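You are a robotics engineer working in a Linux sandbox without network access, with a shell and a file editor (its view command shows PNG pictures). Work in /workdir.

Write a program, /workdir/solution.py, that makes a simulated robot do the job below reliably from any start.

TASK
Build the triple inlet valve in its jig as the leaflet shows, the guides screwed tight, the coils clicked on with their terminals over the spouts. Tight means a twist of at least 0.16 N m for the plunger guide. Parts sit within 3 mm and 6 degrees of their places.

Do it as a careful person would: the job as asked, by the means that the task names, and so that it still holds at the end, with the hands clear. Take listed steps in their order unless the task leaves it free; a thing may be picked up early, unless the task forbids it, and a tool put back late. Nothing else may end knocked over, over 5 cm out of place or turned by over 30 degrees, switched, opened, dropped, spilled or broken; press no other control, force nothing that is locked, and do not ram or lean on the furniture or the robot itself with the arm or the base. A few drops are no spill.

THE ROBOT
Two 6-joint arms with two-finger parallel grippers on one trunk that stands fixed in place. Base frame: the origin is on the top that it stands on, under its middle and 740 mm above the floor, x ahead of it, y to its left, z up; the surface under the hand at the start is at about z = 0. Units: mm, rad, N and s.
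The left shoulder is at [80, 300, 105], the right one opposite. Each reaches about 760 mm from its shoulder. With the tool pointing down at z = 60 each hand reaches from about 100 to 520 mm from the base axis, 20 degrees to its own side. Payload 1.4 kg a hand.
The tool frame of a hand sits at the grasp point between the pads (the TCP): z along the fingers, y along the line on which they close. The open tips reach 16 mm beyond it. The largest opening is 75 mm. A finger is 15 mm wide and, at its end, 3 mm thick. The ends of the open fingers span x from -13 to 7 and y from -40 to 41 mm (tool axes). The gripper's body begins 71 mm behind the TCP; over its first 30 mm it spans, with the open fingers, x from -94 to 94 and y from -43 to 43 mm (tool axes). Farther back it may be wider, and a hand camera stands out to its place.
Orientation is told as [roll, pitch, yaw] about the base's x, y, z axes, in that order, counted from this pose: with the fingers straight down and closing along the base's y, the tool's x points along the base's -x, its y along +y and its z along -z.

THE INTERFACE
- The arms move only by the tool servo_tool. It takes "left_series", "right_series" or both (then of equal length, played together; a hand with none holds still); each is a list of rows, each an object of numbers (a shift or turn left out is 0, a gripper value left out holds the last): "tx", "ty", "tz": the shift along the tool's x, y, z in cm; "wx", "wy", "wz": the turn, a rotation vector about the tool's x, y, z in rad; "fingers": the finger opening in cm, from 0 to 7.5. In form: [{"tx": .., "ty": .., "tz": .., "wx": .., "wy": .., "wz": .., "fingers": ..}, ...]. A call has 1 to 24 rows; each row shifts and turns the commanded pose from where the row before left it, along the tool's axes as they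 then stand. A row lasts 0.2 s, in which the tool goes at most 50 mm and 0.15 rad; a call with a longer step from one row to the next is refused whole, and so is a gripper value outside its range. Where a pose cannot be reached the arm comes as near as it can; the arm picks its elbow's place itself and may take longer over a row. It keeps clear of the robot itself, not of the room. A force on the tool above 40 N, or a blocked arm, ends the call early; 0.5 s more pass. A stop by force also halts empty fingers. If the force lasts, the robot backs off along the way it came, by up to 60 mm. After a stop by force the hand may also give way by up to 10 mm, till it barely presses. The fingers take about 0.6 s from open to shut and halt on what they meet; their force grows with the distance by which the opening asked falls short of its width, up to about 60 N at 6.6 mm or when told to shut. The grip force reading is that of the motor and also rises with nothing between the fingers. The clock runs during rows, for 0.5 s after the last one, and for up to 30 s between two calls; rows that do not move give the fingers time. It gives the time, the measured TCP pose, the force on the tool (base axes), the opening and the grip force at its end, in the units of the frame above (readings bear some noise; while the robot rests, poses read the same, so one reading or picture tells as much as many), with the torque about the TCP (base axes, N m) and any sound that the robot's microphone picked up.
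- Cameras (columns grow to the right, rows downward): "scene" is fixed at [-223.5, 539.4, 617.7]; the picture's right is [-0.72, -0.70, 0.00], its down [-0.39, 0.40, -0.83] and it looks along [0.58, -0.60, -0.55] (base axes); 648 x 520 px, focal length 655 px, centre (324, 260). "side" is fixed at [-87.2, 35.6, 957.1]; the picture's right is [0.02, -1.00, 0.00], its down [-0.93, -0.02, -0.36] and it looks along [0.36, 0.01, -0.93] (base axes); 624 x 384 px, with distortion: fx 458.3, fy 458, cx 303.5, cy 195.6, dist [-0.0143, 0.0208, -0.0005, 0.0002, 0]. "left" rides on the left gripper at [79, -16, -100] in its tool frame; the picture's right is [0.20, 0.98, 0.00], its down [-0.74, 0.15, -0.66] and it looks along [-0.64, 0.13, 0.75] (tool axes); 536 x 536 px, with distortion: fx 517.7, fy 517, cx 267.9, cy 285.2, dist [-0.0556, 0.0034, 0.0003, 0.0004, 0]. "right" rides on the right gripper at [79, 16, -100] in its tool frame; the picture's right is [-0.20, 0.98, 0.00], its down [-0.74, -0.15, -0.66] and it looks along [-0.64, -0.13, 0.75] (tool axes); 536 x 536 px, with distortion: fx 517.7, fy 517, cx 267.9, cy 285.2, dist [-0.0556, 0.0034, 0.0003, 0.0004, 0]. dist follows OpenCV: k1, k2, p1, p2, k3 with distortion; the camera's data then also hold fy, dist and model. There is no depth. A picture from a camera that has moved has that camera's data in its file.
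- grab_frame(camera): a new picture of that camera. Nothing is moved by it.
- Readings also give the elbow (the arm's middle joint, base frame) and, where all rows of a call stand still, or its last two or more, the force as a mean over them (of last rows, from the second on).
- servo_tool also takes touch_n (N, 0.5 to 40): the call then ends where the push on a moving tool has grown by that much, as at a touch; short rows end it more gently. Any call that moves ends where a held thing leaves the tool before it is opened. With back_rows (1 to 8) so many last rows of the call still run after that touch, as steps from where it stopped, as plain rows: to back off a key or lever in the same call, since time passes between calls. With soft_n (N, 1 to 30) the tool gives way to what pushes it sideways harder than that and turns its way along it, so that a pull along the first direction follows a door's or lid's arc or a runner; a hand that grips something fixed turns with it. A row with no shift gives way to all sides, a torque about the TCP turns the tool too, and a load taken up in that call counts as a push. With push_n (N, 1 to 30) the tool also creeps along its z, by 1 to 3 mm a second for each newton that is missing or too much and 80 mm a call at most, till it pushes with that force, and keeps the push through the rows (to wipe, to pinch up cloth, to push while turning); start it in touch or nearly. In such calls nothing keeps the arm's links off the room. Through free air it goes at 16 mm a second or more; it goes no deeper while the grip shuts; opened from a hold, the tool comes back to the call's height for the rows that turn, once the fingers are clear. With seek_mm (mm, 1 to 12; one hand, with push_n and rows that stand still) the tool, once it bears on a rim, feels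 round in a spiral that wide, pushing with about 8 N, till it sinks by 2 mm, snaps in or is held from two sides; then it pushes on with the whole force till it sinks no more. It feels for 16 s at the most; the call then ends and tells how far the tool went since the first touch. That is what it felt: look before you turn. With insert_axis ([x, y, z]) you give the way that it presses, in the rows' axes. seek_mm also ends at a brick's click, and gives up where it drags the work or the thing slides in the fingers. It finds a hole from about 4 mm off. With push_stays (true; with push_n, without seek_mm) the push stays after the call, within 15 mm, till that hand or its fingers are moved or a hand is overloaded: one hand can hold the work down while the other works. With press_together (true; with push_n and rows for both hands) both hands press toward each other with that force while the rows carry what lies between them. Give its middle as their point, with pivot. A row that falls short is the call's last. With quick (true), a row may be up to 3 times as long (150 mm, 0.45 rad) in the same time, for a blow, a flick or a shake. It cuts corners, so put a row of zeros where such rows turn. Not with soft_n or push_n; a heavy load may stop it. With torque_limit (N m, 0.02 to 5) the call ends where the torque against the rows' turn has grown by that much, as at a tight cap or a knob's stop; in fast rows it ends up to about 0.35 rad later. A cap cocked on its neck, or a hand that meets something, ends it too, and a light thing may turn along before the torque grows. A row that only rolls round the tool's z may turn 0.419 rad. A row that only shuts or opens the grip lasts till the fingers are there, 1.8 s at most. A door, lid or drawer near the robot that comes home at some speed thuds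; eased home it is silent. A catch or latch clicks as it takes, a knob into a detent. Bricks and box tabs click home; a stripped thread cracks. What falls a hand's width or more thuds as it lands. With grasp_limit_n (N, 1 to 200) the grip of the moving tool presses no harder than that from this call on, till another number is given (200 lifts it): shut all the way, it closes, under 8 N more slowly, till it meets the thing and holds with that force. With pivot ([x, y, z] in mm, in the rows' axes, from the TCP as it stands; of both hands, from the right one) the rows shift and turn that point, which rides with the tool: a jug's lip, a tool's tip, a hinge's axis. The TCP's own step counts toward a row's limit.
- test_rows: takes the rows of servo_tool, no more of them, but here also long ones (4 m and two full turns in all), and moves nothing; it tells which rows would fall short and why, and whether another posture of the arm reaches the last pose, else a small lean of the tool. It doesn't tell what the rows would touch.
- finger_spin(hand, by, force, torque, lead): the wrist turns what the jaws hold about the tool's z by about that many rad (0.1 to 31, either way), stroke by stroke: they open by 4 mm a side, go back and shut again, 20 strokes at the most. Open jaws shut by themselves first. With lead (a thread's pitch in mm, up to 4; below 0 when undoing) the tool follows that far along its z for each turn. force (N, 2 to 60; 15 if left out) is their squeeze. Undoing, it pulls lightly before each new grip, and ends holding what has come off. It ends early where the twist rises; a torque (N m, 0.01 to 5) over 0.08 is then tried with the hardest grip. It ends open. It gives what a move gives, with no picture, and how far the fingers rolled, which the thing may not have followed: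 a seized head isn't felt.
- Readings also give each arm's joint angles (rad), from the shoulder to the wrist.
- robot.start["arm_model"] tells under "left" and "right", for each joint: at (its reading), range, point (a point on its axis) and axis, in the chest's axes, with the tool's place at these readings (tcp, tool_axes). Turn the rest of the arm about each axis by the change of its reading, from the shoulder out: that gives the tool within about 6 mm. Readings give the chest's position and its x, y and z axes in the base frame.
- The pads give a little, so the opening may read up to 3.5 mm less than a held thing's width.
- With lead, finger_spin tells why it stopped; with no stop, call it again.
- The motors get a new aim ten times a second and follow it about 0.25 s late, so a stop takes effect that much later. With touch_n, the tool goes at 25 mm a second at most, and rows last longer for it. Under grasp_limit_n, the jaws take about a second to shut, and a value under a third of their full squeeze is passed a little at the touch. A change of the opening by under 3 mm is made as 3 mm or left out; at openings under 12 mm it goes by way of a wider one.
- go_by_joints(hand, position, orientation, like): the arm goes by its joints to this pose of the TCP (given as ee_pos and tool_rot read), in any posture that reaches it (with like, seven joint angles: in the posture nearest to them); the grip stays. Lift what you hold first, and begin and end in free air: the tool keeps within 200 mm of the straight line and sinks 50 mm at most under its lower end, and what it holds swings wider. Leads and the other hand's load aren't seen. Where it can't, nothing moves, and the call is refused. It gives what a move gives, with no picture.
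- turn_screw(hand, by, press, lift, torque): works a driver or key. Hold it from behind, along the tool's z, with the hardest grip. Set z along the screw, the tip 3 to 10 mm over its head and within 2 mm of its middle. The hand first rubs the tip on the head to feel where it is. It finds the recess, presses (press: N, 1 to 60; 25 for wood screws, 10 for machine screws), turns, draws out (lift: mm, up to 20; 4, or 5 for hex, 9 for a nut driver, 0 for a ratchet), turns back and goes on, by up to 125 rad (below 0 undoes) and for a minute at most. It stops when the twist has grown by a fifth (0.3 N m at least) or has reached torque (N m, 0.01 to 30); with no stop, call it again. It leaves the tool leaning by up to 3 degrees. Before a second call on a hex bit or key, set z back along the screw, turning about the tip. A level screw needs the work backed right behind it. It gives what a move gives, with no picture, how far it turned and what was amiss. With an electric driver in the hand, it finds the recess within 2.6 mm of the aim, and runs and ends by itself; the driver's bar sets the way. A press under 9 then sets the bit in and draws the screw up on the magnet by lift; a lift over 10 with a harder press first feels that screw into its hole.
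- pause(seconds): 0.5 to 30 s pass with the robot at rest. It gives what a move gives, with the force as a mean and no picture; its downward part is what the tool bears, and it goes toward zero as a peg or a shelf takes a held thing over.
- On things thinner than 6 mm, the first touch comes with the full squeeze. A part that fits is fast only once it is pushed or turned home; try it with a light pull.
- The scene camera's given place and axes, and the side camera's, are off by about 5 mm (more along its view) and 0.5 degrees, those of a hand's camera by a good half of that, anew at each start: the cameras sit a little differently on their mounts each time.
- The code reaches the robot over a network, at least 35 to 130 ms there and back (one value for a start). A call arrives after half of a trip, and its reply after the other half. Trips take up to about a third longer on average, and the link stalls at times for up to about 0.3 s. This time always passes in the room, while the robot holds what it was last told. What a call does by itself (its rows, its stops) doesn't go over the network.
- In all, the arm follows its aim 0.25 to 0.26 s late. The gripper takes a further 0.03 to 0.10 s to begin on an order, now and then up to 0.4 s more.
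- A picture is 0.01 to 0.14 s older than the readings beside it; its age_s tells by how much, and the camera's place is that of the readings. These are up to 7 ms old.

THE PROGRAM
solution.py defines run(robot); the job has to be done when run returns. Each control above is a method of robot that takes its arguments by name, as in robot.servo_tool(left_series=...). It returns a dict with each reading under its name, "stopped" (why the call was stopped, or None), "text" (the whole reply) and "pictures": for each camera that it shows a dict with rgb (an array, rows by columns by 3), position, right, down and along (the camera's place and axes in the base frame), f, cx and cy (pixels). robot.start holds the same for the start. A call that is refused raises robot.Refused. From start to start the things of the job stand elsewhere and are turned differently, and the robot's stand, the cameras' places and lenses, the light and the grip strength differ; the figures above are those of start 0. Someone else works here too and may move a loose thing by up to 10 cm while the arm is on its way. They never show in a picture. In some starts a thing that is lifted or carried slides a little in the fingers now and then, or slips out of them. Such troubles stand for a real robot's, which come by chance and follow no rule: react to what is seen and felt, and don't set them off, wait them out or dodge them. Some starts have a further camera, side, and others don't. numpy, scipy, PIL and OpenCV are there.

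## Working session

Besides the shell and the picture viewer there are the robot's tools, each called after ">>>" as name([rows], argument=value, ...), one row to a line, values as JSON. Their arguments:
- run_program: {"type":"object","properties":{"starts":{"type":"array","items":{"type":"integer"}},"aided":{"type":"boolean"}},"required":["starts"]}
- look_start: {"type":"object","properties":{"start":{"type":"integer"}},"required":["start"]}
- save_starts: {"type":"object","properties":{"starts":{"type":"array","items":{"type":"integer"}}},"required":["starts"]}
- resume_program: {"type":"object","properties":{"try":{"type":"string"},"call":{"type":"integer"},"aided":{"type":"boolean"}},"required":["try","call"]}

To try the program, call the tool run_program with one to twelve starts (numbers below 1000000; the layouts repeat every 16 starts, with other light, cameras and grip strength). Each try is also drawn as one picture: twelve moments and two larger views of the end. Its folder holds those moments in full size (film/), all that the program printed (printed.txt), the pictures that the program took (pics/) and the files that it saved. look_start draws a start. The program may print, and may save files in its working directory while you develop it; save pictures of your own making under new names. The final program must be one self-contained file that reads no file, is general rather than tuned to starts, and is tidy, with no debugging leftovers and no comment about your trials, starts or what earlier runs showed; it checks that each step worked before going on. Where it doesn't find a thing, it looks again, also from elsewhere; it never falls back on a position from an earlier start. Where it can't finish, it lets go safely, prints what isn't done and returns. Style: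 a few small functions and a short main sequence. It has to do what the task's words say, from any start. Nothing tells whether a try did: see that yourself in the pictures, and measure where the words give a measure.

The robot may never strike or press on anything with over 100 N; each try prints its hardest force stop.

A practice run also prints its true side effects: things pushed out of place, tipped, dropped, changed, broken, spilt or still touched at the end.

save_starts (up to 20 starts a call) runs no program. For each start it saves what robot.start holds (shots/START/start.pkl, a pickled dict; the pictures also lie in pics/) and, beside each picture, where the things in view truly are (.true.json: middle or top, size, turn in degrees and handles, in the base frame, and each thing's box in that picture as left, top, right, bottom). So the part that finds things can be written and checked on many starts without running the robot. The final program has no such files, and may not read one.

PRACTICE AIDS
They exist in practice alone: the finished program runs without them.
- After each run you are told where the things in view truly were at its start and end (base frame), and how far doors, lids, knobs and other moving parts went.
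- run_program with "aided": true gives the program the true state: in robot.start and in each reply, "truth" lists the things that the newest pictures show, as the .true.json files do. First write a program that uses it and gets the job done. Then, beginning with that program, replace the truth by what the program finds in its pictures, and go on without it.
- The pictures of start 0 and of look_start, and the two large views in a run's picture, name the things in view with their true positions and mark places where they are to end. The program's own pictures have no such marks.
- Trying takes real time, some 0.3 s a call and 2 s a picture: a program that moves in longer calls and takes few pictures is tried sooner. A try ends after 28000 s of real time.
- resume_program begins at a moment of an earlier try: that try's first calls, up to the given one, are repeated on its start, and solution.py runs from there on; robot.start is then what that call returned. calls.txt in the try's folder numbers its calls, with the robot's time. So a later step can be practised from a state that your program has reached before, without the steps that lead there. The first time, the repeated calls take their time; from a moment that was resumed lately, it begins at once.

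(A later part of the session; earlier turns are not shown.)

```bash
cd /workdir && cat src/a_geom.py src/b_solid.py src/c_view.py src/d_parts.py
```

```text
"""Builds the triple inlet valve in its jig.

The parts are found by colour and then measured by fitting their edges in the hand cameras'
pictures. Every such fit also corrects the model of the arm, so that the hand can be set
against the work to a fraction of a millimetre. Units: mm, rad, N.
"""
import collections
import contextlib
import itertools

import cv2
import numpy as np
from scipy.linalg import block_diag
from scipy.sparse.csgraph import dijkstra
from scipy.spatial import ConvexHull
from scipy.spatial.transform import Rotation

# ---------------------------------------------------------------- poses (4 x 4)

X, Y, Z = np.eye(3)
DEG = np.pi / 180
DOWN = np.diag([-1.0, 1.0, -1.0, 1.0])


class Trouble(Exception):
    """A step that did not work out."""


class Unreachable(Trouble):
    """A place that the arms cannot get to."""


class Missing(Trouble):
    """A part that no search has found."""


def pose(axes=np.eye(3), at=(0, 0, 0)):
    T = np.eye(4)
    T[:3, :3], T[:3, 3] = axes, at
    return T


def shift(x=0.0, y=0.0, z=0.0):
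    return pose(at=(x, y, z))


def turn(vector):
    return pose(cv2.Rodrigues(np.array(vector, float))[0])


def turns(axis, angles):
    """Turns about one of the coordinate axes, for an array of angles."""
    T = np.tile(np.eye(4), np.shape(angles) + (1, 1))
    i, j = (np.argmax(axis) + 1) % 3, (np.argmax(axis) + 2) % 3
    T[..., i, i] = T[..., j, j] = np.cos(angles)
    T[..., j, i], T[..., i, j] = np.sin(angles), -np.sin(angles)
    return T


def inv(T):
    return pose(T[:3, :3].T, -T[:3, :3].T @ T[:3, 3])


def apply(T, points):
    points = np.asarray(points, float)
    return points @ np.swapaxes(T[..., :3, :3], -1, -2) + (T[..., None, :3, 3] if points.ndim > 1 else T[..., :3, 3])


def step(six):
    """The pose of a shift and a rotation vector."""
    return shift(*six[:3]) @ turn(six[3:])


def as_step(T):
    return np.r_[T[:3, 3], Rotation.from_matrix(T[:3, :3]).as_rotvec()]


def norm(v):
    return np.linalg.norm(v, axis=-1)


def unit(v):
    return v / (norm(v)[..., None] + 1e-12)


def best(costs):
    return np.unravel_index(np.argmin(costs), costs.shape)


def yaw_of(T):
    return np.arctan2(T[1, 0], T[0, 0])


def level(T):
    """The pose that stands flat on the table under T."""
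    return shift(*T[:2, 3]) @ turn(Z * yaw_of(T))


def first(items):
    return items[0]


def spread(*sigmas):
    """Covariance of a pose from three sigmas in mm and three in degrees."""
    return np.diag(np.square(np.r_[sigmas[:3], np.radians(sigmas[3:])]))


def adjoint(T):
    """Carries a small step from the frame T into its parent frame."""
    R = T[:3, :3]
    return np.block([[R, np.cross(T[:3, 3], R.T).T], [np.zeros((3, 3)), R]])



# ---------------------------------------------------------------- solids

def along_line(a, b, gap):
    n = max(1, int(norm(b - a) / gap + 0.51))
    return a + np.outer((np.arange(n) + 0.5) / n, b - a), np.tile(unit(b - a), (n, 1))


class Block:
    """The convex hull of some corners; `lines` lists the pairs of them whose edges show."""

    def __init__(self, corners, lines=None):
        self.corners = np.array(corners, float)
        hull = ConvexHull(self.corners)
        self.planes = hull.equations
        self.lines = lines if lines is not None else [
            sorted(set(hull.simplices[i]) & set(hull.simplices[j])) for i, near in enumerate(hull.neighbors)
            for j in near if i < j and self.planes[i, :3] @ self.planes[j, :3] < 0.99]

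    def edges(self, eye, gap):
        return [along_line(self.corners[a], self.corners[b], gap) for a, b in sorted(self.lines)]

    def hides(self, points, rays):
        depth = points @ self.planes[:, :3].T + self.planes[:, 3] + 0.1
        rate = rays @ self.planes[:, :3].T + 1e-9
        cut = -depth / rate
        enter = np.where(rate < 0, cut, 0).max(1).clip(0)
        return enter < np.where(rate > 0, cut, 1e3).min(1)


class Lathe:
    """A turned solid from its (radius, height) outline; `rings` lists the corners that show."""

    def __init__(self, outline, rings=None):
        self.outline = np.array(outline, float)
        self.rings = [i for i in (range(len(outline)) if rings is None else rings) if outline[i][0] > 0]
        radius, (low, high) = self.outline[:, 0].max(), np.sort(self.outline[:, 1])[[0, -1]]
        self.corners = np.array([(r * np.cos(a), r * np.sin(a), z)
                                 for a in np.arange(10) * np.pi / 5 for r, z in outline if r > 0])
        self.middle, self.size = Z * (low + high) / 2, np.hypot(radius, (high - low) / 2)
        self.origin = np.array([-radius - 1, low - 1])
        cut = np.zeros((int((high - low + 2) * 10), int((radius + 1) * 20)), np.uint8)
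        for side in (1, -1):
            cv2.fillPoly(cut, [np.int32((self.outline * (side, 1) - self.origin) * 10 + 0.5)], 1)
        self.cut = cv2.erode(cut, np.ones((5, 5), np.uint8))

    def edges(self, eye, gap):
        found = []
        for r, z in self.outline[self.rings]:
            a = np.linspace(0, 2 * np.pi, max(8, int(6.283 * r / gap)), endpoint=False)
            found.append((np.c_[r * np.cos(a), r * np.sin(a), 0 * a + z], np.c_[-np.sin(a), np.cos(a), 0 * a]))
        for (r, z), (r2, z2) in zip(self.outline, self.outline[1:]):
            cosine = (r + (r - r2) / (z2 - z) * (z - eye[2])) / np.hypot(*eye[:2]) if z2 > z + 1 else 2
            for a in np.arctan2(eye[1], eye[0]) + np.arccos(cosine) * np.array([1, -1]) if abs(cosine) < 1 else ():
                out = np.array([np.cos(a), np.sin(a), 0])
                found.append(along_line(r * out + z * Z, r2 * out + z2 * Z, gap))
        return found

    def hides(self, points, rays):
        ahead = np.sum((self.middle - points) * rays, 1)
        near = (norm(points + ahead[:, None] * rays - self.middle) < self.size) & (ahead > -self.size)
        hidden = np.zeros(len(points), bool)
        if near.any():
            t = np.linspace((ahead[near] - self.size).clip(0.2), ahead[near] + self.size, 40, axis=1)
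            P = points[near, None] + t[..., None] * rays[near, None]
            cell = np.float32((np.dstack([np.hypot(P[..., 0], P[..., 1]), P[..., 2]]) - self.origin) * 10)
            hidden[near] = cv2.remap(self.cut, cell, None, cv2.INTER_NEAREST).any(1)
        return hidden


def box(xs, ys, zs):
    return Block(list(itertools.product(xs, ys, zs)))


def rod(radius, low, high, rings=None):
    return Lathe([(0, low), (radius, low), (radius, high), (0, high)], rings)


def model(*solids):
    """A model is a list of (solid, pose)."""
    return [(solid, np.eye(4)) for solid in solids]


def placed(T, parts):
    return [(solid, T @ at) for solid, at in parts]


def visible_edges(parts, eye, gap, screens=()):
    """Points on the edges of a model that are seen from `eye`, and the edges' directions there."""
    points, ways = [], []
    for solid, at in parts:
        for P, way in solid.edges(apply(np.linalg.inv(at), eye), gap):
            points.append(apply(at, P))
            ways.append(way @ at[:3, :3].T)
    points, ways = np.vstack(points), np.vstack(ways)
    shown = np.arange(len(points))
    for solid, at in [*parts, *screens]:
        back = np.linalg.inv(at)
        P = apply(back, points[shown])
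        shown = shown[~solid.hides(P, unit(apply(back, eye) - P))]
    return points, ways, shown


# ---------------------------------------------------------------- pictures and model fitting

class View:
    """A picture without its distortion, and its camera's pose."""

    def __init__(self, picture):
        self.K = np.array([[picture["f"], 0, picture["cx"]],
                           [0, picture.get("fy", picture["f"]), picture["cy"]], [0, 0, 1.0]])
        self.rgb = cv2.undistort(np.float32(picture["rgb"]), self.K, np.array(picture.get("dist", np.zeros(5))))
        axes = np.c_[picture["right"], picture["down"], picture["along"]]
        self.pose = pose(Rotation.from_matrix(axes).as_matrix(), picture["position"])
        smooth = cv2.GaussianBlur(self.rgb, (0, 0), 0.7)
        light = cv2.GaussianBlur(self.rgb.mean(2), (0, 0), 2.5)[..., None] + 40
        self.slopes = [cv2.Sobel(smooth, cv2.CV_32F, *d, scale=1 / 8) / light for d in ((1, 0), (0, 1))]
        self.screened = np.zeros(self.rgb.shape[:2], np.uint8)

    def project(self, points):
        """Pixels of points in the camera's frame."""
        return (points / points[..., 2:].clip(1))[..., :2] * np.diag(self.K)[:2] + self.K[:2, 2]

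    def shows(self, pixels, margin=4):
        size = np.array(self.rgb.shape[1::-1])
        column, row = np.int32(pixels.clip(0, size - 1)).T
        return ((pixels > margin) & (pixels < size - margin)).all(-1) & (self.screened[row, column] == 0).T

    def contrast(self, pixels, normals):
        """How much of an edge lies at the pixels, across the normals."""
        gx, gy = (cv2.remap(g, np.float32(pixels), None, cv2.INTER_LINEAR) for g in self.slopes)
        nx, ny = normals[:, 0, None, None], normals[:, 1, None, None]
        return np.sqrt(np.sum((gx * nx + gy * ny) ** 2 - (gy * nx - gx * ny) ** 2, 2).clip(0))

    def edge_peaks(self, pixels, normals, reach):
        """Offsets and strengths (0 to 1) of the edges met along each normal."""
        offsets = np.arange(-reach - 1, reach + 2.0)
        g = self.contrast(pixels[:, None] + offsets[:, None] * normals[:, None], normals)
        before, here, after = g[:, :-2], g[:, 1:-1], g[:, 2:]
        peak = (here > before) & (here >= after)
        fine = np.where(peak, (before - after) / (2 * (before + after - 2 * here) - 1e-9), 0)
        return offsets[1:-1] + fine, peak * here ** 2 / (here ** 2 + 0.04 ** 2)

    def outline(self, parts, T, screens=(), gap=5.0):
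        """Edge points of a model at T (camera frame): points, pixels, normals, d(offset)/d(step)."""
        eye = inv(T)[:3, 3]
        points, ways, shown = visible_edges(parts, eye, gap * np.linalg.norm(eye) / self.K[0, 0],
                                            placed(inv(T), screens))
        shown = shown[self.shows(self.project(apply(T, points[shown])))]
        return (points[shown], *self.linearise(points[shown], ways[shown], T))

    def linearise(self, points, ways, T):
        P = apply(T, points)
        pixels = self.project(P)
        way = unit(self.project(P + 0.01 * ways @ T[:3, :3].T) - pixels)
        normals = way[:, ::-1] * (1, -1)
        pull = np.c_[normals, -np.sum(normals * P[:, :2], 1) / P[:, 2]] * self.K[0, 0] / P[:, 2:] @ T[:3, :3]
        return pixels, normals, np.c_[pull, np.cross(points, pull)]


def match(offsets, strengths, expected, width):
    """For each edge point the offset that it is drawn to, and how strongly."""
    w = strengths * np.exp(-0.5 * ((offsets - expected[:, None]) / width) ** 2)
    total = w.sum(1)
    return np.sum(w * offsets, 1) / (total + 1e-9), total / (total + 0.3)


def refine(view, parts, start, prior, cov, screens=(), widths=(4, 2, 1, 1)):
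    """Fits a model's pose (camera frame) to the edges. Returns pose, covariance and score."""
    T, known = start, np.linalg.inv(cov)
    info, score = known, 0.0
    for width in widths:
        _, pixels, normals, J = view.outline(parts, T, screens)
        if len(pixels) < 12:
            return T, cov, 0.0
        offsets, strengths = view.edge_peaks(pixels, normals, int(3 * width + 2))
        off, delta = as_step(inv(prior) @ T), np.zeros(6)
        for _ in range(8):
            target, weight = match(offsets, strengths, J @ delta, width)
            A = J.T * weight / (2.0 * width) ** 2
            info = A @ J + known
            delta = np.linalg.solve(info, A @ target - known @ off)
        T = T @ step(delta)
        score = np.mean((strengths * np.exp(-0.5 * (offsets - (J @ delta)[:, None]) ** 2)).max(1))
    return T, np.linalg.inv(info), score


def slide(view, parts, T, reach, screens=()):
    """Slides a model's outline over the picture by up to `reach` pixels. Returns score and pose."""
    _, pixels, normals, _ = view.outline(parts, T, screens, gap=8.0)
    if len(pixels) < 12:
        return 0.0, T
    if not hasattr(view, "maps"):
        gx, gy = view.slopes
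        view.maps = []
        for a in np.arange(12) * np.pi / 12:
            g = np.sum((gx * np.cos(a) + gy * np.sin(a)) ** 2 - 3 * (gy * np.cos(a) - gx * np.sin(a)) ** 2, 2).clip(0)
            g = cv2.dilate(np.float32(g / (g + 0.04 ** 2) * (view.screened == 0)), np.ones((3, 3)))
            view.maps.append(np.pad(cv2.GaussianBlur(g, (0, 0), 1.3), 300))
    bins = np.round(np.arctan2(normals[:, 1], normals[:, 0]) * 12 / np.pi).astype(int) % 12
    reach = int(min(reach, 280))
    votes = sum(view.maps[b][v - reach:v + reach + 1:2, u - reach:u + reach + 1:2]
                for b, (u, v) in zip(bins, np.int32(pixels + 300.5))) / len(pixels)
    dv, du = 2 * np.array(np.unravel_index(votes.argmax(), votes.shape)) - reach
    centre = pixels.mean(0)
    rays = unit(np.c_[[centre, centre + (du, dv)], [1, 1]] @ np.linalg.inv(view.K).T)
    return votes.max(), turn(np.cross(*rays)) @ T

# ---------------------------------------------------------------- the things of the job

PITCH = 55.0
ALONG_X = turn(Y * 90 * DEG)
ALONG_Y = turn(X * -90 * DEG)
LYING = shift(0, 0, 20) @ turn(Y * 109 * DEG) @ shift(0, 0, -7)


def jig_model():
    """The plate with its label, cradles, screws and pin; the spouts are to point along -x."""
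    parts = model(box((-49.6, 49.6), (-99.4, 99.4), (0, 8)), box((-48, -36), (-50, 50), (7, 8.05)))
    for s in (1, -1):
        bar = [(75.8, 8), (87.8, 8), (87.8, 20), (78.3, 20), (75.8, 17.4)]
        parts += model(Block([(x, s * y, z) for x in (-28.8, 28.8) for y, z in bar]))
        for t in (1, -1):
            cheek = [(16.8, 8), (28.8, 8), (28.8, 20), (19.3, 20), (16.8, 17.4)]
            parts += model(Block([(t * x, s * y, z) for y in (66.8, 75.8) for x, z in cheek]))
            parts += placed(shift(t * 41, s * 91), model(rod(4.05, 7, 8.2, [2])))
    return parts + placed(shift(-24, -27.5), model(rod(4.95, 8, 19.7)))


def rack_model():
    parts = model(box((-62.4, 62.4), (-17.8, 17.8), (0, 15.8)))
    return parts + [(rod(4, 15, 15.85, [2]), shift(x)) for x in (-40, 0, 40)]


def body_model():
    cup = model(Lathe([(0, 10.5), (14.9, 10.5), (14.9, 24.8), (14.4, 24.9), (14.4, 32.5), (13.2, 33), (11.86, 33),
                       (11.86, 26), (0, 26)], [2, 6]))
    spout = model(Lathe([(0, 14), (5.35, 14), (5.35, 31.5), (6.2, 31.5), (4.85, 39.1), (0, 39.1)], [3, 4]))
    parts = model(box((-15.8, 15.8), (-75, 75), (0, 10.5)))
    for y in (-PITCH, 0, PITCH):
        parts += placed(shift(0, y), cup) + placed(shift(0, y, 7) @ inv(ALONG_X), spout)
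    parts += placed(shift(0, 27.5, 13.3) @ ALONG_X, model(rod(12.5, 9.5, 35.7, [2]), rod(9, 35, 35.8, [2])))
    return parts + placed(shift(0, 0, 13.2) @ ALONG_Y, model(rod(9, -PITCH, PITCH, [])))


def diaphragm_model():
    return model(Lathe([(0, 1.6), (11.1, 1.6), (11.1, 3.3), (9.1, 3.3), (9.1, 4.45), (6, 4.45), (6, 18.8), (4.75, 19.2),
                        (3.4, 18.3), (3.4, 10), (0, 10)], [1, 2, 4, 5, 6, 7]))


def plunger_model():
    return model(Lathe([(0, 0), (2.3, 0), (3.15, 0.9), (3.15, 29.1), (2.3, 30.1), (0, 30.1)], [2, 3, 4]))


def guide_model():
    return model(Lathe([(0, 25), (7.5, 25), (7.5, 9.1), (16, 9.1), (16, 0), (17.9, 0), (18.5, 13.7), (10.25, 13.7),
                        (10.25, 24.1), (6, 24.1), (6, 49.4), (4.4, 51.1), (0, 51.1)], [2, 4, 5, 6, 7, 8, 10, 11]))


def coil_model():
    """The terminals point along -x."""
    parts = model(*(box((-12.4, 12.4), (-14.4, 14.4), zs) for zs in ((0, 0.6), (23.1, 23.6))),
                  rod(6.4, 23, 23.65, [2]), rod(13.1, 0.6, 23.1, [1]), box((-18.9, -10), (-7.8, 7.8), (9.3, 20.4)))
    for s in (1, -1):
        parts += model(box((-8.45, 8.45), (s * 13.4, s * 14.4), (0.6, 23.1)),
                       box((-27.1, -18.9), (s * 3.6, s * 4.4), (11.8, 17.5)))
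    return parts


def leaflet_model():
    return model(Block([(x, y, z) for y in (-210, 210) for x, z in ((-96, 0), (96, 0), (0, 265))]))


FINGER = [(7.3, 0, 16), (7.3, 2.85, 16), (-4.65, 0, 16), (-4.65, 2.85, 16),
          (7.55, 0.8, -10.9), (7.55, 7.4, -10.9), (-28.3, 0.8, -10.9), (-28.3, 3, -10.9),
          (8, 3, -48), (7.9, 22.4, -48), (-58.8, 2.85, -48), (-58.8, 10, -48),
          (8, 3, -68), (8, 30, -68), (-94, 3, -68), (-94, 12, -68)]
FINGERS = {side: model(*(Block(np.array(FINGER[i:i + 8]) * (1, side, 1), lines) for i, lines in
                         ((0, [(0, 1), (0, 2), (1, 5), (2, 6)]), (4, [(1, 5), (2, 6)]), (8, [])))) for side in (1, -1)}


def fingers_model(opening):
    return [part for side in (1, -1) for part in placed(shift(0, side * opening / 2), FINGERS[side])]


Grip = collections.namedtuple("Grip", "width squeeze holds bother")


def grips(width, squeeze, tips, middle, yaws, leans, bother=0.0):
    """Tool poses that hold the point `middle` of a part, with the lowest fingertip at the height `tips`."""
    holds = []
    for yaw, lean in itertools.product(np.radians(yaws), np.radians(leans)):
        beyond = (middle[2] - tips - 6 * abs(np.sin(lean))) / np.cos(lean)
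        holds.append(shift(*middle) @ turn(Z * yaw) @ DOWN @ turn(Y * lean) @ shift(-0.5, 0, beyond - 16))
    return Grip(width, squeeze, np.array(holds), bother)


def planes_round(corners):
    return np.unique(ConvexHull(corners).equations.round(3), axis=0)


def outside(planes, points):
    return (points @ planes[:, :3].T + planes[:, 3]).max(-1)


class Kind:
    """What is known of a sort of thing: its shape, and the grips that suit it, the usual one first."""

    def __init__(self, name, parts, *grips, is_round=False):
        self.name, self.parts, self.grips, self.is_round = name, parts, grips, is_round
        self.holds = [(grip, hold) for grip in grips for hold in grip.holds]
        self.upright, self.rests = self, [self]
        self.spins = turns(Z, np.radians(np.arange(0, 360, 15 if is_round else 360)))
        pieces = [apply(at, solid.corners) for solid, at in parts]
        corners = np.vstack(pieces)
        self.corners, self.planes = corners[ConvexHull(corners).vertices], planes_round(corners)
        self.pieces = [planes_round(piece) for piece in pieces]
        self.middle = (corners.min(0) + corners.max(0)) / 2
        self.size, self.height = norm(corners - self.middle).max(), corners[:, 2].max()

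    def lying(self, lie, *grips):
        """Adds a way in which the thing may lie on the table."""
        kind = Kind(self.name, placed(lie, self.parts), *grips)
        kind.upright, kind.lie = self, lie
        self.rests.append(kind)
        return kind


LEANS = (0, 10, -10, 20, -20, 30, -30, 40, -40)
JIG = Kind("jig", jig_model())
RACK = Kind("rack", rack_model())
LEAFLET = Kind("leaflet", leaflet_model())
BODY = Kind("valve body", body_model(), grips(29, 35, 24.5, 30 * Z, range(0, 360, 30), LEANS))
DIAPHRAGM = Kind("diaphragm", diaphragm_model(), grips(12, 3, 10.5, 15.5 * Z, [0], (*LEANS, 47, -47)), is_round=True)
PLUNGER = Kind("plunger", plunger_model(), grips(6, 20, 17, 24 * Z, [0], LEANS), is_round=True)
GUIDE = Kind("plunger guide", guide_model(), grips(20.5, 35, 16.5, 21.5 * Z, [0], LEANS), is_round=True)
COIL = Kind("coil", coil_model(), grips(28.8, 55, 8, 16 * Z, (0, 180), (*LEANS, 25, -25)),
            grips(40, 10, 9, (-7, 0, 15), (90, 270), LEANS, 8))
LYING_GUIDE = GUIDE.lying(LYING, grips(37, 25, 12, 20 * Z, (0, 180), (*LEANS, 35, -35, 44, -44)),
                          grips(12, 25, 5, (30, 0, 10), [0], (0, 10, 20, 30, 40), 8))
LYING_PLUNGER = PLUNGER.lying(shift(-15, 0, 3.15) @ ALONG_X, grips(6, 20, 1.5, 3.15 * Z, (0, 180), (*LEANS, 45, -45)))
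PLUNGER.rests.remove(PLUNGER)
```

```bash
cd /workdir && cat src/e_chain.py src/f_arm.py src/g_room.py
```

```text
# ---------------------------------------------------------------- arm geometry

class Chain:
    """An arm's links. Angles: swing, shoulder, elbow and wrist pitch (downward), wrist tilt, roll."""
    AXES = np.array([Z, Y, Y, Y, Z, X])

    def __init__(self, start, hand):
        told, used = start["arm_model"][hand], [0, 1, 3, 4, 5, 6]
        chest = pose(np.transpose(start["chest axes"]), start["chest position"])
        points, axes = apply(chest, told["point"])[used], np.array(told["axis"])[used] @ chest[:3, :3].T
        tool = chest @ pose(Rotation.from_matrix(np.transpose(told["tool_axes"])).as_matrix(), told["tcp"])
        wrist = points[5] + axes[5] * (axes[5] @ (points[4] - points[5]))
        self.base = np.r_[points[0, :2], points[1, 2]]
        self.lengths = np.r_[0, norm(np.diff([self.base, *points[1:4], wrist], axis=0)), 0]
        self.tool = pose(np.c_[-Z, Y, X]) @ shift(*-apply(inv(tool), wrist))
        q = self.solve(tool)
        senses = np.sign(np.sum(self.joints(q)[1] * axes, 1))[:, None]
        self.low, self.high = np.sort(q[:, None] + senses * (told["range"] - np.c_[told["at"]])[used]).T

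    def frames(self, q):
        """The frames of the six links and of the tool, for an array of postures."""
        found = [shift(*self.base)]
        for length, axis, angles in zip(self.lengths, self.AXES, np.moveaxis(q, -1, 0)):
            found.append(found[-1] @ shift(length) @ turns(axis, angles))
        return found[1:] + [found[-1] @ self.tool]

    def joints(self, q):
        """A point on each joint's axis, and its direction."""
        links = np.array(self.frames(q)[:6])
        return links[:, :3, 3], np.einsum("jab,jb->ja", links[:, :3, :3], self.AXES)

    def jacobian(self, q):
        """The tool's step, in its own frame, for a turn of each joint."""
        tool, (points, axes) = self.frames(q)[-1], self.joints(q)
        return np.c_[np.cross(axes, tool[:3, 3] - points) @ tool[:3, :3], axes @ tool[:3, :3]].T

    def solve(self, tools):
        """The postures that give these tool poses; an elbow angle of 0 means out of reach."""
        flange = tools @ inv(self.tool)
        x, y, z = np.moveaxis(flange[..., :3, 3] - self.base, -1, 0)
        _, offset, upper, fore, hand, _ = self.lengths
        swing = np.arctan2(y, x)
        R = turns(Z, -swing) @ flange
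        pitch = np.arctan2(-R[..., 2, 0], R[..., 0, 0])
        out, down = np.hypot(x, y) - offset - hand * np.cos(pitch), -z - hand * np.sin(pitch)
        elbow = np.arccos(np.clip((out ** 2 + down ** 2 - upper ** 2 - fore ** 2) / (2 * upper * fore), -1, 1))
        shoulder = np.arctan2(down, out) - np.arctan2(fore * np.sin(elbow), upper + fore * np.cos(elbow))
        return np.stack([swing, shoulder, elbow, pitch - shoulder - elbow, np.arcsin(R[..., 1, 0].clip(-1, 1)),
                         np.arctan2(-R[..., 1, 2], R[..., 1, 1])], -1)

    def leeway(self, q):
        """How far the postures are from the joints' limits, a straight elbow and a wrist over the base."""
        _, offset, upper, fore, hand, _ = self.lengths
        out = offset + np.cos(np.cumsum(q[..., 1:4], -1)) @ (upper, fore, hand)
        return np.min([(q - self.low).min(-1), (self.high - q).min(-1), q[..., 2] / 2 - 0.15, out / 300 - 0.25], 0)


# ---------------------------------------------------------------- what is known, and how well

class Belief:
    """One Kalman filter over the errors of the arms' models and of the things' poses."""

    def __init__(self):
        self.cov, self.owners = np.zeros((0, 0)), []

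    def add(self, owner, cov):
        owner.slot = np.arange(len(cov)) + len(self.cov)
        self.cov = block_diag(self.cov, cov)
        self.owners.append(owner)

    def fade(self, slot, kept, cov):
        """Keeps only a share of what was learnt of some errors; they tend to the covariance `cov`."""
        kept = np.broadcast_to(kept, len(slot))
        self.cov[slot] *= kept[:, None]
        self.cov[:, slot] *= kept
        self.cov[np.ix_(slot, slot)] += cov * (1 - np.outer(kept, kept))

    def learn(self, H, before, after, change):
        """A pose that depends on the errors by H, of covariance `before`, was measured."""
        gain = self.cov @ H.T @ np.linalg.inv(before)
        self.cov -= gain @ (before - after) @ gain.T
        self.cov = (self.cov + self.cov.T) / 2
        for owner in self.owners:
            owner.correct(gain[owner.slot] @ change)

    def pin(self, owner):
        """Takes a pose as exact from now on, so that all else is known relative to it."""
        H = np.eye(len(self.cov))[owner.slot]
        self.learn(H, H @ self.cov @ H.T, 1e-10 * np.eye(6), np.zeros(6))


# ---------------------------------------------------------------- the arms

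BAND = np.array([4.5, 14, 13, 8, 8, 8]) / 1000
PLAY = np.radians([0.15, 0, 0, 0, 0.12, 0.08])
SCATTER = np.array([1.8, 2.6, 2.6, 2.0, 2.0, 2.2]) / 1000
SUBSETS = np.array(list(itertools.product((0, 1), repeat=6))[1:])
DRIFT = np.diag(np.radians([0.1, 0.07, 0.07, 0.12, 0.12, 0.15]) ** 2)


def rows_between(a, b):
    move = as_step(inv(a) @ b)
    n = int(max(norm(move[:3]) / 48, norm(move[3:]) / 0.145)) + 1
    shifts = [turn(-move[3:] * i / n)[:3, :3] @ move[:3] / (10 * n) for i in range(n)]
    return [dict(zip(("tx", "ty", "tz", "wx", "wy", "wz"), np.r_[s, move[3:] / n].tolist())) for s in shifts]


class Arm:
    """An arm, with a model of how its true pose differs from its readings."""

    def __init__(self, robot, hand, belief):
        self.robot, self.hand, self.belief, self.chain = robot, hand, belief, Chain(robot.start, hand)
        self.errors = np.zeros((5, 6))
        self.offset, self.sag, self.drift, self.stand, self.flange = self.errors
        self.sag[3:5] = 0.42 * DEG
        belief.add(self, block_diag(np.eye(6) * (2.2 * DEG) ** 2, np.eye(6) * (0.2 * DEG) ** 2, DRIFT,
                                    spread(5, 5, 5, 1.5, 1.5, 1.5), spread(1.5, 1.5, 1.5, 0.6, 0.6, 0.6)))
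        self.play, self.lead = np.zeros(6), np.outer((-0.8, 0.8), BAND)
        self.q = self.load = self.grip = None
        self.read(robot.start)
        self.command, self.snapped, self.shunned = self.told, False, []
        self.mount = inv(self.told) @ View(robot.start["pictures"][hand]).pose

    def correct(self, change):
        self.errors += change.reshape(5, 6)

    def read(self, reply):
        axes = Rotation.from_euler("xyz", reply[self.hand + "_tool_rot"]).as_matrix()
        self.told = pose(axes, reply[self.hand + "_ee_pos"]) @ DOWN
        self.opening, self.reply = reply[self.hand + "_width"], reply
        self.pass_through(self.chain.solve(self.told))

    def pass_through(self, q):
        moved, self.q = (0 * q if self.q is None else q - self.q), q
        self.play = np.clip(self.play - moved, -PLAY, PLAY)
        kept = np.exp(-abs(moved) / 0.08 - norm(moved) / 0.5)
        self.drift *= kept
        self.belief.fade(self.slot[12:18], kept, DRIFT)

    def torques(self, q):
        """What the hand's weight puts on the joints (N m)."""
        points, axes = self.chain.joints(q)
        return -0.011 * np.cross(axes, apply(self.chain.frames(q)[-1], (-44, 0, -105)) - points)[:, 2]

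    def slack(self, q):
        """True angles less read ones."""
        return self.offset + self.sag * self.torques(q) + self.drift + self.play

    def frames(self, q):
        """The true frames of links and tool at the readings q."""
        found = [step(self.stand) @ T for T in self.chain.frames(q + self.slack(self.q))]
        return found[:-1] + [found[-1] @ step(self.flange)]

    @property
    def tool(self):
        return self.frames(self.q)[-1]

    def solve(self, tools):
        """The readings at which the tool truly has these poses."""
        return self.chain.solve(inv(step(self.stand)) @ tools @ inv(step(self.flange))) - self.slack(self.q)

    def sensitivity(self):
        """The tool's step for a change of each of the errors."""
        J = self.chain.jacobian(self.q + self.slack(self.q))
        return np.c_[J, J * self.torques(self.q), J, adjoint(inv(self.tool)), np.eye(6)]

    def call(self, control, **arguments):
        """Runs a control; tells whether it ran to its end."""
        self.read(getattr(self.robot, control)(**arguments))
        self.snapped |= "snap" in self.reply["text"]
        whole = not self.reply["stopped"] and "out of reach" not in self.reply["text"]
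        if not whole:
            self.command = self.told
        return whole

    def send(self, postures, then=(), **options):
        """Commands the postures one after the other, and then some plain rows."""
        poses = [self.command, *self.chain.frames(np.array(postures))[-1]]
        rows, self.command = [row for a, b in zip(poses, poses[1:]) for row in rows_between(a, b)] + [*then], poses[-1]
        return all(self.call("servo_tool", **{self.hand + "_series": rows[i:i + 24]}, **options)
                   for i in range(0, len(rows), 24))

    def led(self, ways):
        """What a command has to run ahead of joints that move these ways, for their friction."""
        return np.where(ways > 0, self.lead[1], np.where(ways < 0, self.lead[0], self.lead.mean(0)))

    def learn_lead(self, ways):
        lag = (self.chain.solve(self.command) - self.q).clip(-2.5 * BAND, 2.5 * BAND)
        self.lead += 0.3 * (lag - self.lead) * [ways < 0, ways > 0]

    def follow(self, path, pace=32.0, free=True, **options):
        """Goes through the postures, by at most `pace` mm a row, easing in and out."""
        corners = np.array([self.q, *path])
        fine = np.vstack([np.linspace(a, b, 20, endpoint=False) for a, b in zip(corners, corners[1:])] + [path[-1]])
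        places = self.chain.frames(fine)[-1][:, :3, 3]
        way = np.r_[0, np.cumsum(np.maximum(norm(np.diff(places, axis=0)), 290 * norm(np.diff(fine, axis=0))) + 1e-9)]
        n = int(way[-1] / pace) + 3
        marks = np.cumsum(np.minimum(np.arange(1, n + 1), np.arange(n, 0, -1)).clip(max=3))
        postures = np.transpose([np.interp(marks / marks[-1] * way[-1], way, angles) for angles in fine.T])
        moves = np.diff([self.q, *postures], axis=0)
        ways = moves * (abs(moves).sum(0) > 0.003)
        for q in postures[:-1] if free else ():
            self.pass_through(q)
        commands = postures + self.led(ways)
        whole = self.send([*commands, commands[-1]], **options)
        if whole and free:
            self.learn_lead(ways[-1])
        return whole

    def glide(self, goal, pace=12.0, free=True):
        """Moves the tool straight to a pose."""
        start, move = self.tool, as_step(inv(self.tool) @ goal)
        path = self.solve(np.array([start @ step(move * share) for share in np.linspace(0.25, 1, 4)]))
        if self.chain.leeway(path).min() < -0.025 or not self.follow(path, pace, free):
            raise Trouble("the hand could not go where it should")

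    def settle(self, goal, across=0.5, along=1.0, point=(0, 0, 16), tries=8):
        """Nudges the fewest joints till a point of the tool is within these distances of its goal."""
        scale = np.array([across, across, along, 1.0 * DEG, 1.0 * DEG, 1.2 * DEG])
        kick = np.full(6, 0.4)
        for _ in range(tries):
            weigh = adjoint(shift(*-apply(self.tool, point)) @ self.tool) / scale[:, None]
            error, J = weigh @ as_step(inv(self.tool) @ goal), weigh @ self.chain.jacobian(self.q)
            if max(norm(error[:2]), *abs(error[2:])) < 1:
                break
            moves = np.linalg.pinv(J * SUBSETS[:, None]) @ error * SUBSETS
            move = moves[np.argmin(norm(moves @ J.T - error) ** 2 + SUBSETS @ (norm(J.T) * SCATTER) ** 2)]
            ways, before = np.sign(move), self.q
            aim = before + move + ways * (PLAY + ways * self.play) + self.led(ways)
            if not self.send([aim + ways * kick * BAND, aim, aim]):
                break
            self.learn_lead(ways)
            stuck = (self.q - before) * ways < np.minimum(abs(move) / 2, 0.002)
            kick = np.where(stuck, kick + 0.5, 0.4)

    def set_fingers(self, opening, squeeze=None):
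        """Opens or shuts the fingers, with the joints unloaded so that they do not creep meanwhile."""
        self.send([self.q + self.led(0)] * 2, [{"fingers": opening / 10}, {"tx": 0.0}],
                  **({"grasp_limit_n": squeeze} if squeeze else {}))


# ---------------------------------------------------------------- the work cell and the room in it

def beads(a, b, radius, gap=None):
    """Spheres (x, y, z, radius) along a line."""
    centres = np.linspace(a, b, int(np.ceil(norm(np.subtract(a, b)) / (gap or radius))) + 1)
    return np.c_[centres, np.full(len(centres), radius)]


def moved(T, spheres):
    centres = apply(T, spheres[:, :3])
    return np.concatenate([centres, np.broadcast_to(spheres[:, 3:], centres.shape[:-1] + (1,))], -1)


def gaps_between(spheres, others):
    """For each row of `spheres` its least distance from `others` (one set, or one for each row)."""
    a, b = spheres[..., :3], others[..., :3]
    squares = (a ** 2).sum(-1)[..., None] + (b ** 2).sum(-1)[..., None, :] - 2 * a @ np.swapaxes(b, -1, -2)
    return (np.sqrt(squares.clip(0)) - spheres[..., 3:] - others[..., None, :, 3]).min((-1, -2))


def hand_spheres(arm, opening):
    camera = arm.mount[:3, 3] + (2, 0, -3)
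    found = [beads((-44, 0, -112), (-44, 0, -130), 31), beads((-15, 0, -115), camera, 13), beads(camera, camera, 17)]
    found += [beads((x, -30, -84), (x, 30, -84), 14, 25) for x in (-80, -56, -32, -8)]
    for z, back, radius in ((14.3, -6, 1.7), (8, -11.5, 2.2), (0, -18.5, 3), (-11, -28, 4), (-24, -39, 6.5),
                            (-42, -54, 10), (-66, -94, 10)):
        for y in (radius + opening / 2, -radius - opening / 2):
            found.append(beads((back + radius, y, z), (8 - radius, y, z), radius, 2.4 * radius + 2))
    return np.vstack(found)


LINKS = (beads((0, 0, -70), (15, 0, 0), 49), beads((45, 0, 0), (264, 0, 0), 40),
         np.vstack([beads((0, 0, 0), (55, 0, 50), 52), beads((100, 0, 45), (252, 0, 0), 38)]),
         beads((10, 0, 30), (74, 0, 42), 38), beads((0, 0, 0), (20, 0, 0), 33))
POLE = np.vstack([beads((0, 0, 15), (0, 0, 40), 62), beads((0, 0, 75), (0, 0, 75), 48),
                  beads((-12, 0, 120), (-190, 0, 560), 30)])


def trunk(cell):
    """The pole and the arms' feet, as widely as the robot itself keeps clear of them."""
    return np.vstack([POLE, *(beads((x - 9, y - 80, 30), (x - 9, y + 80, 30), 30) for x, y, _ in
                              (arm.chain.base for arm in cell.arms))])


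def link_spheres(frames):
    return [moved(T, spheres) for T, spheres in zip(frames, LINKS)]


def folded(arm, swing):
    """A tightly folded posture, swung outward, with the hand above everything on the table."""
    return np.array([swing * np.sign(arm.chain.base[1]), -2.05, 2.0, 1.35, 0, 0])


def parked(arm):
    """The posture in which an arm leaves the most room to the other one."""
    return folded(arm, 50 * DEG) + (0, 0.38, -0.33, 0.1, 0, 0)


class Thing:
    """A thing and its pose: in the room, or in the tool's frame while an arm holds it."""

    def __init__(self, kind, at, cov, belief):
        self.kind, self.pose, self.source, self.belief = kind, at, at, belief
        self.holder, self.done = None, False
        belief.add(self, cov)

    def correct(self, change):
        self.pose = self.pose @ step(change)

    def put(self, at, cov):
        self.pose = at
        self.belief.fade(self.slot, 0.0, cov)

    @property
    def world(self):
        return self.holder.tool @ self.pose if self.holder else self.pose

    @property
    def squashed(self):
        return self.kind.upright is DIAPHRAGM and self.holder is not None

    @property
    def parts(self):
        """The thing's model; rubber is squashed between the fingers."""
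        if not self.squashed:
            return self.kind.parts
        squash, across = np.eye(4), self.pose[1, :3]
        squash[:3, :3] -= np.outer(across, across) * np.clip(1 - (self.holder.opening + 0.4) / 12, 0, 0.6)
        return placed(squash, self.kind.parts)

    @property
    def slack(self):
        """How far the thing is apt to stir between two pictures."""
        if self.holder:
            to_thing = adjoint(inv(self.pose) @ shift(z=10))
            return to_thing @ spread(0.15, 0.08, 0.25, 0.15, 0.5, 0.3) @ to_thing.T
        return spread(0.4, 0.4, 0.03, 0.05, 0.05, 0.3) * bool(self.kind.grips)

    @property
    def middle(self):
        return apply(self.world, self.kind.middle)

    def distance(self, points):
        """How far points lie outside the thing, at the least."""
        points = apply(inv(self.world), np.atleast_2d(points))
        gaps = outside(self.kind.planes, points)
        near = gaps < 20
        gaps[near] = np.maximum(gaps[near], np.min([outside(planes, points[near]) for planes in self.kind.pieces], 0))
        return gaps


UNKNOWN_HEIGHT = 35.0  # kept free over the table while parts are unaccounted for
STRAY_HEIGHT = 16.0  # kept free on every journey, as someone may have moved a part


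class Cell:
    """The robot and everything that is known around it."""

    def __init__(self, robot):
        self.robot, self.belief, self.things = robot, Belief(), []
        self.arms = [Arm(robot, hand, self.belief) for hand in ("left", "right")]
        self.lost, self.hints, self.failures = [], [], []
        self.floor, self.margins, self.dice = UNKNOWN_HEIGHT, 1.0, np.random.default_rng(0)

    def add(self, kind, at, cov):
        self.things.append(Thing(kind, at, cov, self.belief))
        return self.things[-1]

    def all(self, *kinds):
        return [thing for thing in self.things if thing.kind in kinds]

    def lose(self, thing):
        """Notes that a thing has to be looked for, near where it was last."""
        self.things.remove(thing)
        self.lost.append((thing.kind.upright, thing.middle * (1, 1, 0)))

    def other(self, arm):
        return self.arms[arm is self.arms[0]]

    def bounds(self):
        """The corners of the space that is taken to be free of walls."""
        places = np.array([(0, -470, 0), (570, 470, 0)] + [t.middle for t in self.things if t.kind.grips])
        return np.r_[places.min(0)[:2] - (400, 135), self.floor], places.max(0) + (120, 135, 1000)


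def clearance(cell, arm, q, opening, without=(), floor=0.0):
    """The least distance of the arm and its load from all else, for an array of postures."""
    frames, other = arm.frames(q), cell.other(arm)
    hand = hand_spheres(arm, opening)
    if arm.load and arm.load not in without:
        hand = np.vstack([hand, np.pad(apply(arm.load.pose, arm.load.kind.corners), ((0, 0), (0, 1)))])
    as_read, hand, links = moved(arm.chain.frames(q)[-1], hand), moved(frames[-1], hand), link_spheres(frames)
    spheres = np.concatenate([hand, *links[1:]], 1)
    resting = other.frames(parked(other))
    fixed = np.vstack([POLE, *link_spheres(resting), moved(resting[-1], hand_spheres(other, 75)[::3] + (0, 0, 0, 10))])
    low, high = cell.bounds()
    low[2] = max(low[2], floor)
    least = np.min([gaps_between(spheres, fixed), gaps_between(hand, np.concatenate(links[:2], 1)),
                    gaps_between(as_read, trunk(cell)),
                    (np.minimum(spheres[..., :3] - low, high - spheres[..., :3]) - spheres[..., 3:]).min((1, 2))], 0)
    owner, spheres = np.repeat(np.arange(len(q)), spheres.shape[1]), spheres.reshape(-1, 4)
    for thing in cell.things:
        if not thing.holder and thing not in without:
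            near = np.flatnonzero(spheres[:, 2] - spheres[:, 3] < thing.middle[2] + thing.kind.size + 30)
            near = near[norm(spheres[near, :3] - thing.middle) - spheres[near, 3] < thing.kind.size + 30]
            gaps = thing.distance(spheres[near, :3]) - spheres[near, 3] - 8 * (thing.kind is LEAFLET)
            np.minimum.at(least, owner[near], gaps)
    return least


def pose_costs(cell, arm, tools, opening, rise=0.0, without=(), margin=2.5):
    """How awkward each tool pose is, with the way up from it; infinite where it cannot be taken."""
    flat = tools.reshape(-1, 4, 4)
    q = np.array([arm.solve(shift(z=z) @ flat) for z in ((0, rise / 2, rise) if rise else (0,))])
    leeway, room = arm.chain.leeway(q).min(0), np.zeros(len(flat))
    able = np.flatnonzero(leeway > 0.03)
    for some in np.array_split(able, len(able) // 300 + 1) if len(able) else ():
        room[some] = np.min([clearance(cell, arm, row[some], opening, without) for row in q], 0)
    costs = (((0.22 - leeway).clip(0) / 0.1) ** 2 + ((margin + 9 - room).clip(0) / 3) ** 2
             + 12 * (1 + flat[:, 2, 2]) + 0.15 * q[0, :, 5] ** 2
             + sum(25 * np.exp(-(norm(q - posture).min(0) / 0.4) ** 2) for posture in arm.shunned))
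    return np.where(room > margin, costs, np.inf).reshape(tools.shape[:-2])


def find_path(cell, arm, goal):
    """Postures that lead to the goal well clear of everything, from a lazily checked road map."""
    if arm.chain.leeway(goal) < -0.02:
        raise Unreachable("a place is out of the arm's reach")
    ends = np.array([arm.q, goal])
    cramped = clearance(cell, arm, ends, arm.opening, floor=STRAY_HEIGHT) - 3

    def roomy(q):
        wanted = np.min(cramped + 55 * norm(q[:, None, :5] - ends[:, :5]), 1).clip(max=4 + 20 * cell.margins)
        leeway = min(arm.chain.leeway(ends).min() - 0.01, 0.02)
        return (clearance(cell, arm, q, arm.opening, floor=STRAY_HEIGHT) > wanted) & (arm.chain.leeway(q) > leeway)

    for count, scatter in ((0, 0), (60, 0.15), (150, 0.35), (250, 0.7)):
        nodes = arm.q + cell.dice.uniform(-0.4, 1.4, (count, 1)).clip(0, 1) * (goal - arm.q)
        nodes += scatter * (cell.dice.normal(size=(count, 6)) - (0, 0.6, 0.3, 0, 0, 0))
        nodes = np.vstack([ends, nodes[roomy(nodes)] if count else nodes])
        lengths, checked = norm(nodes[:, None] - nodes) + 0.3, set()
        for _ in range(250):
            before = dijkstra(lengths, indices=1, return_predecessors=True)[1]
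            if before[0] < 0:
                break
            route = [0]
            while route[-1] != 1:
                route.append(before[route[-1]])
            for a, b in zip(route, route[1:]):
                if (a, b) not in checked and not roomy(np.linspace(*nodes[[a, b]], int(lengths[a, b] / 0.04))).all():
                    lengths[a, b] = lengths[b, a] = 0
                    break
                checked.add((a, b))
            else:
                return nodes[route[1:]]
    raise Unreachable("no free way for the arm")


def travel(cell, arm, goal):
    """Takes an arm to a posture, with the other one parked."""
    other = cell.other(arm)
    for mover, posture in ((other, parked(other)), (arm, goal)):
        if norm(mover.q - posture) > (0.15 if mover is other else 0.01):
            for q in find_path(cell, mover, posture):
                if not mover.follow([q]):
                    raise Trouble("the arm was stopped on its way")
```

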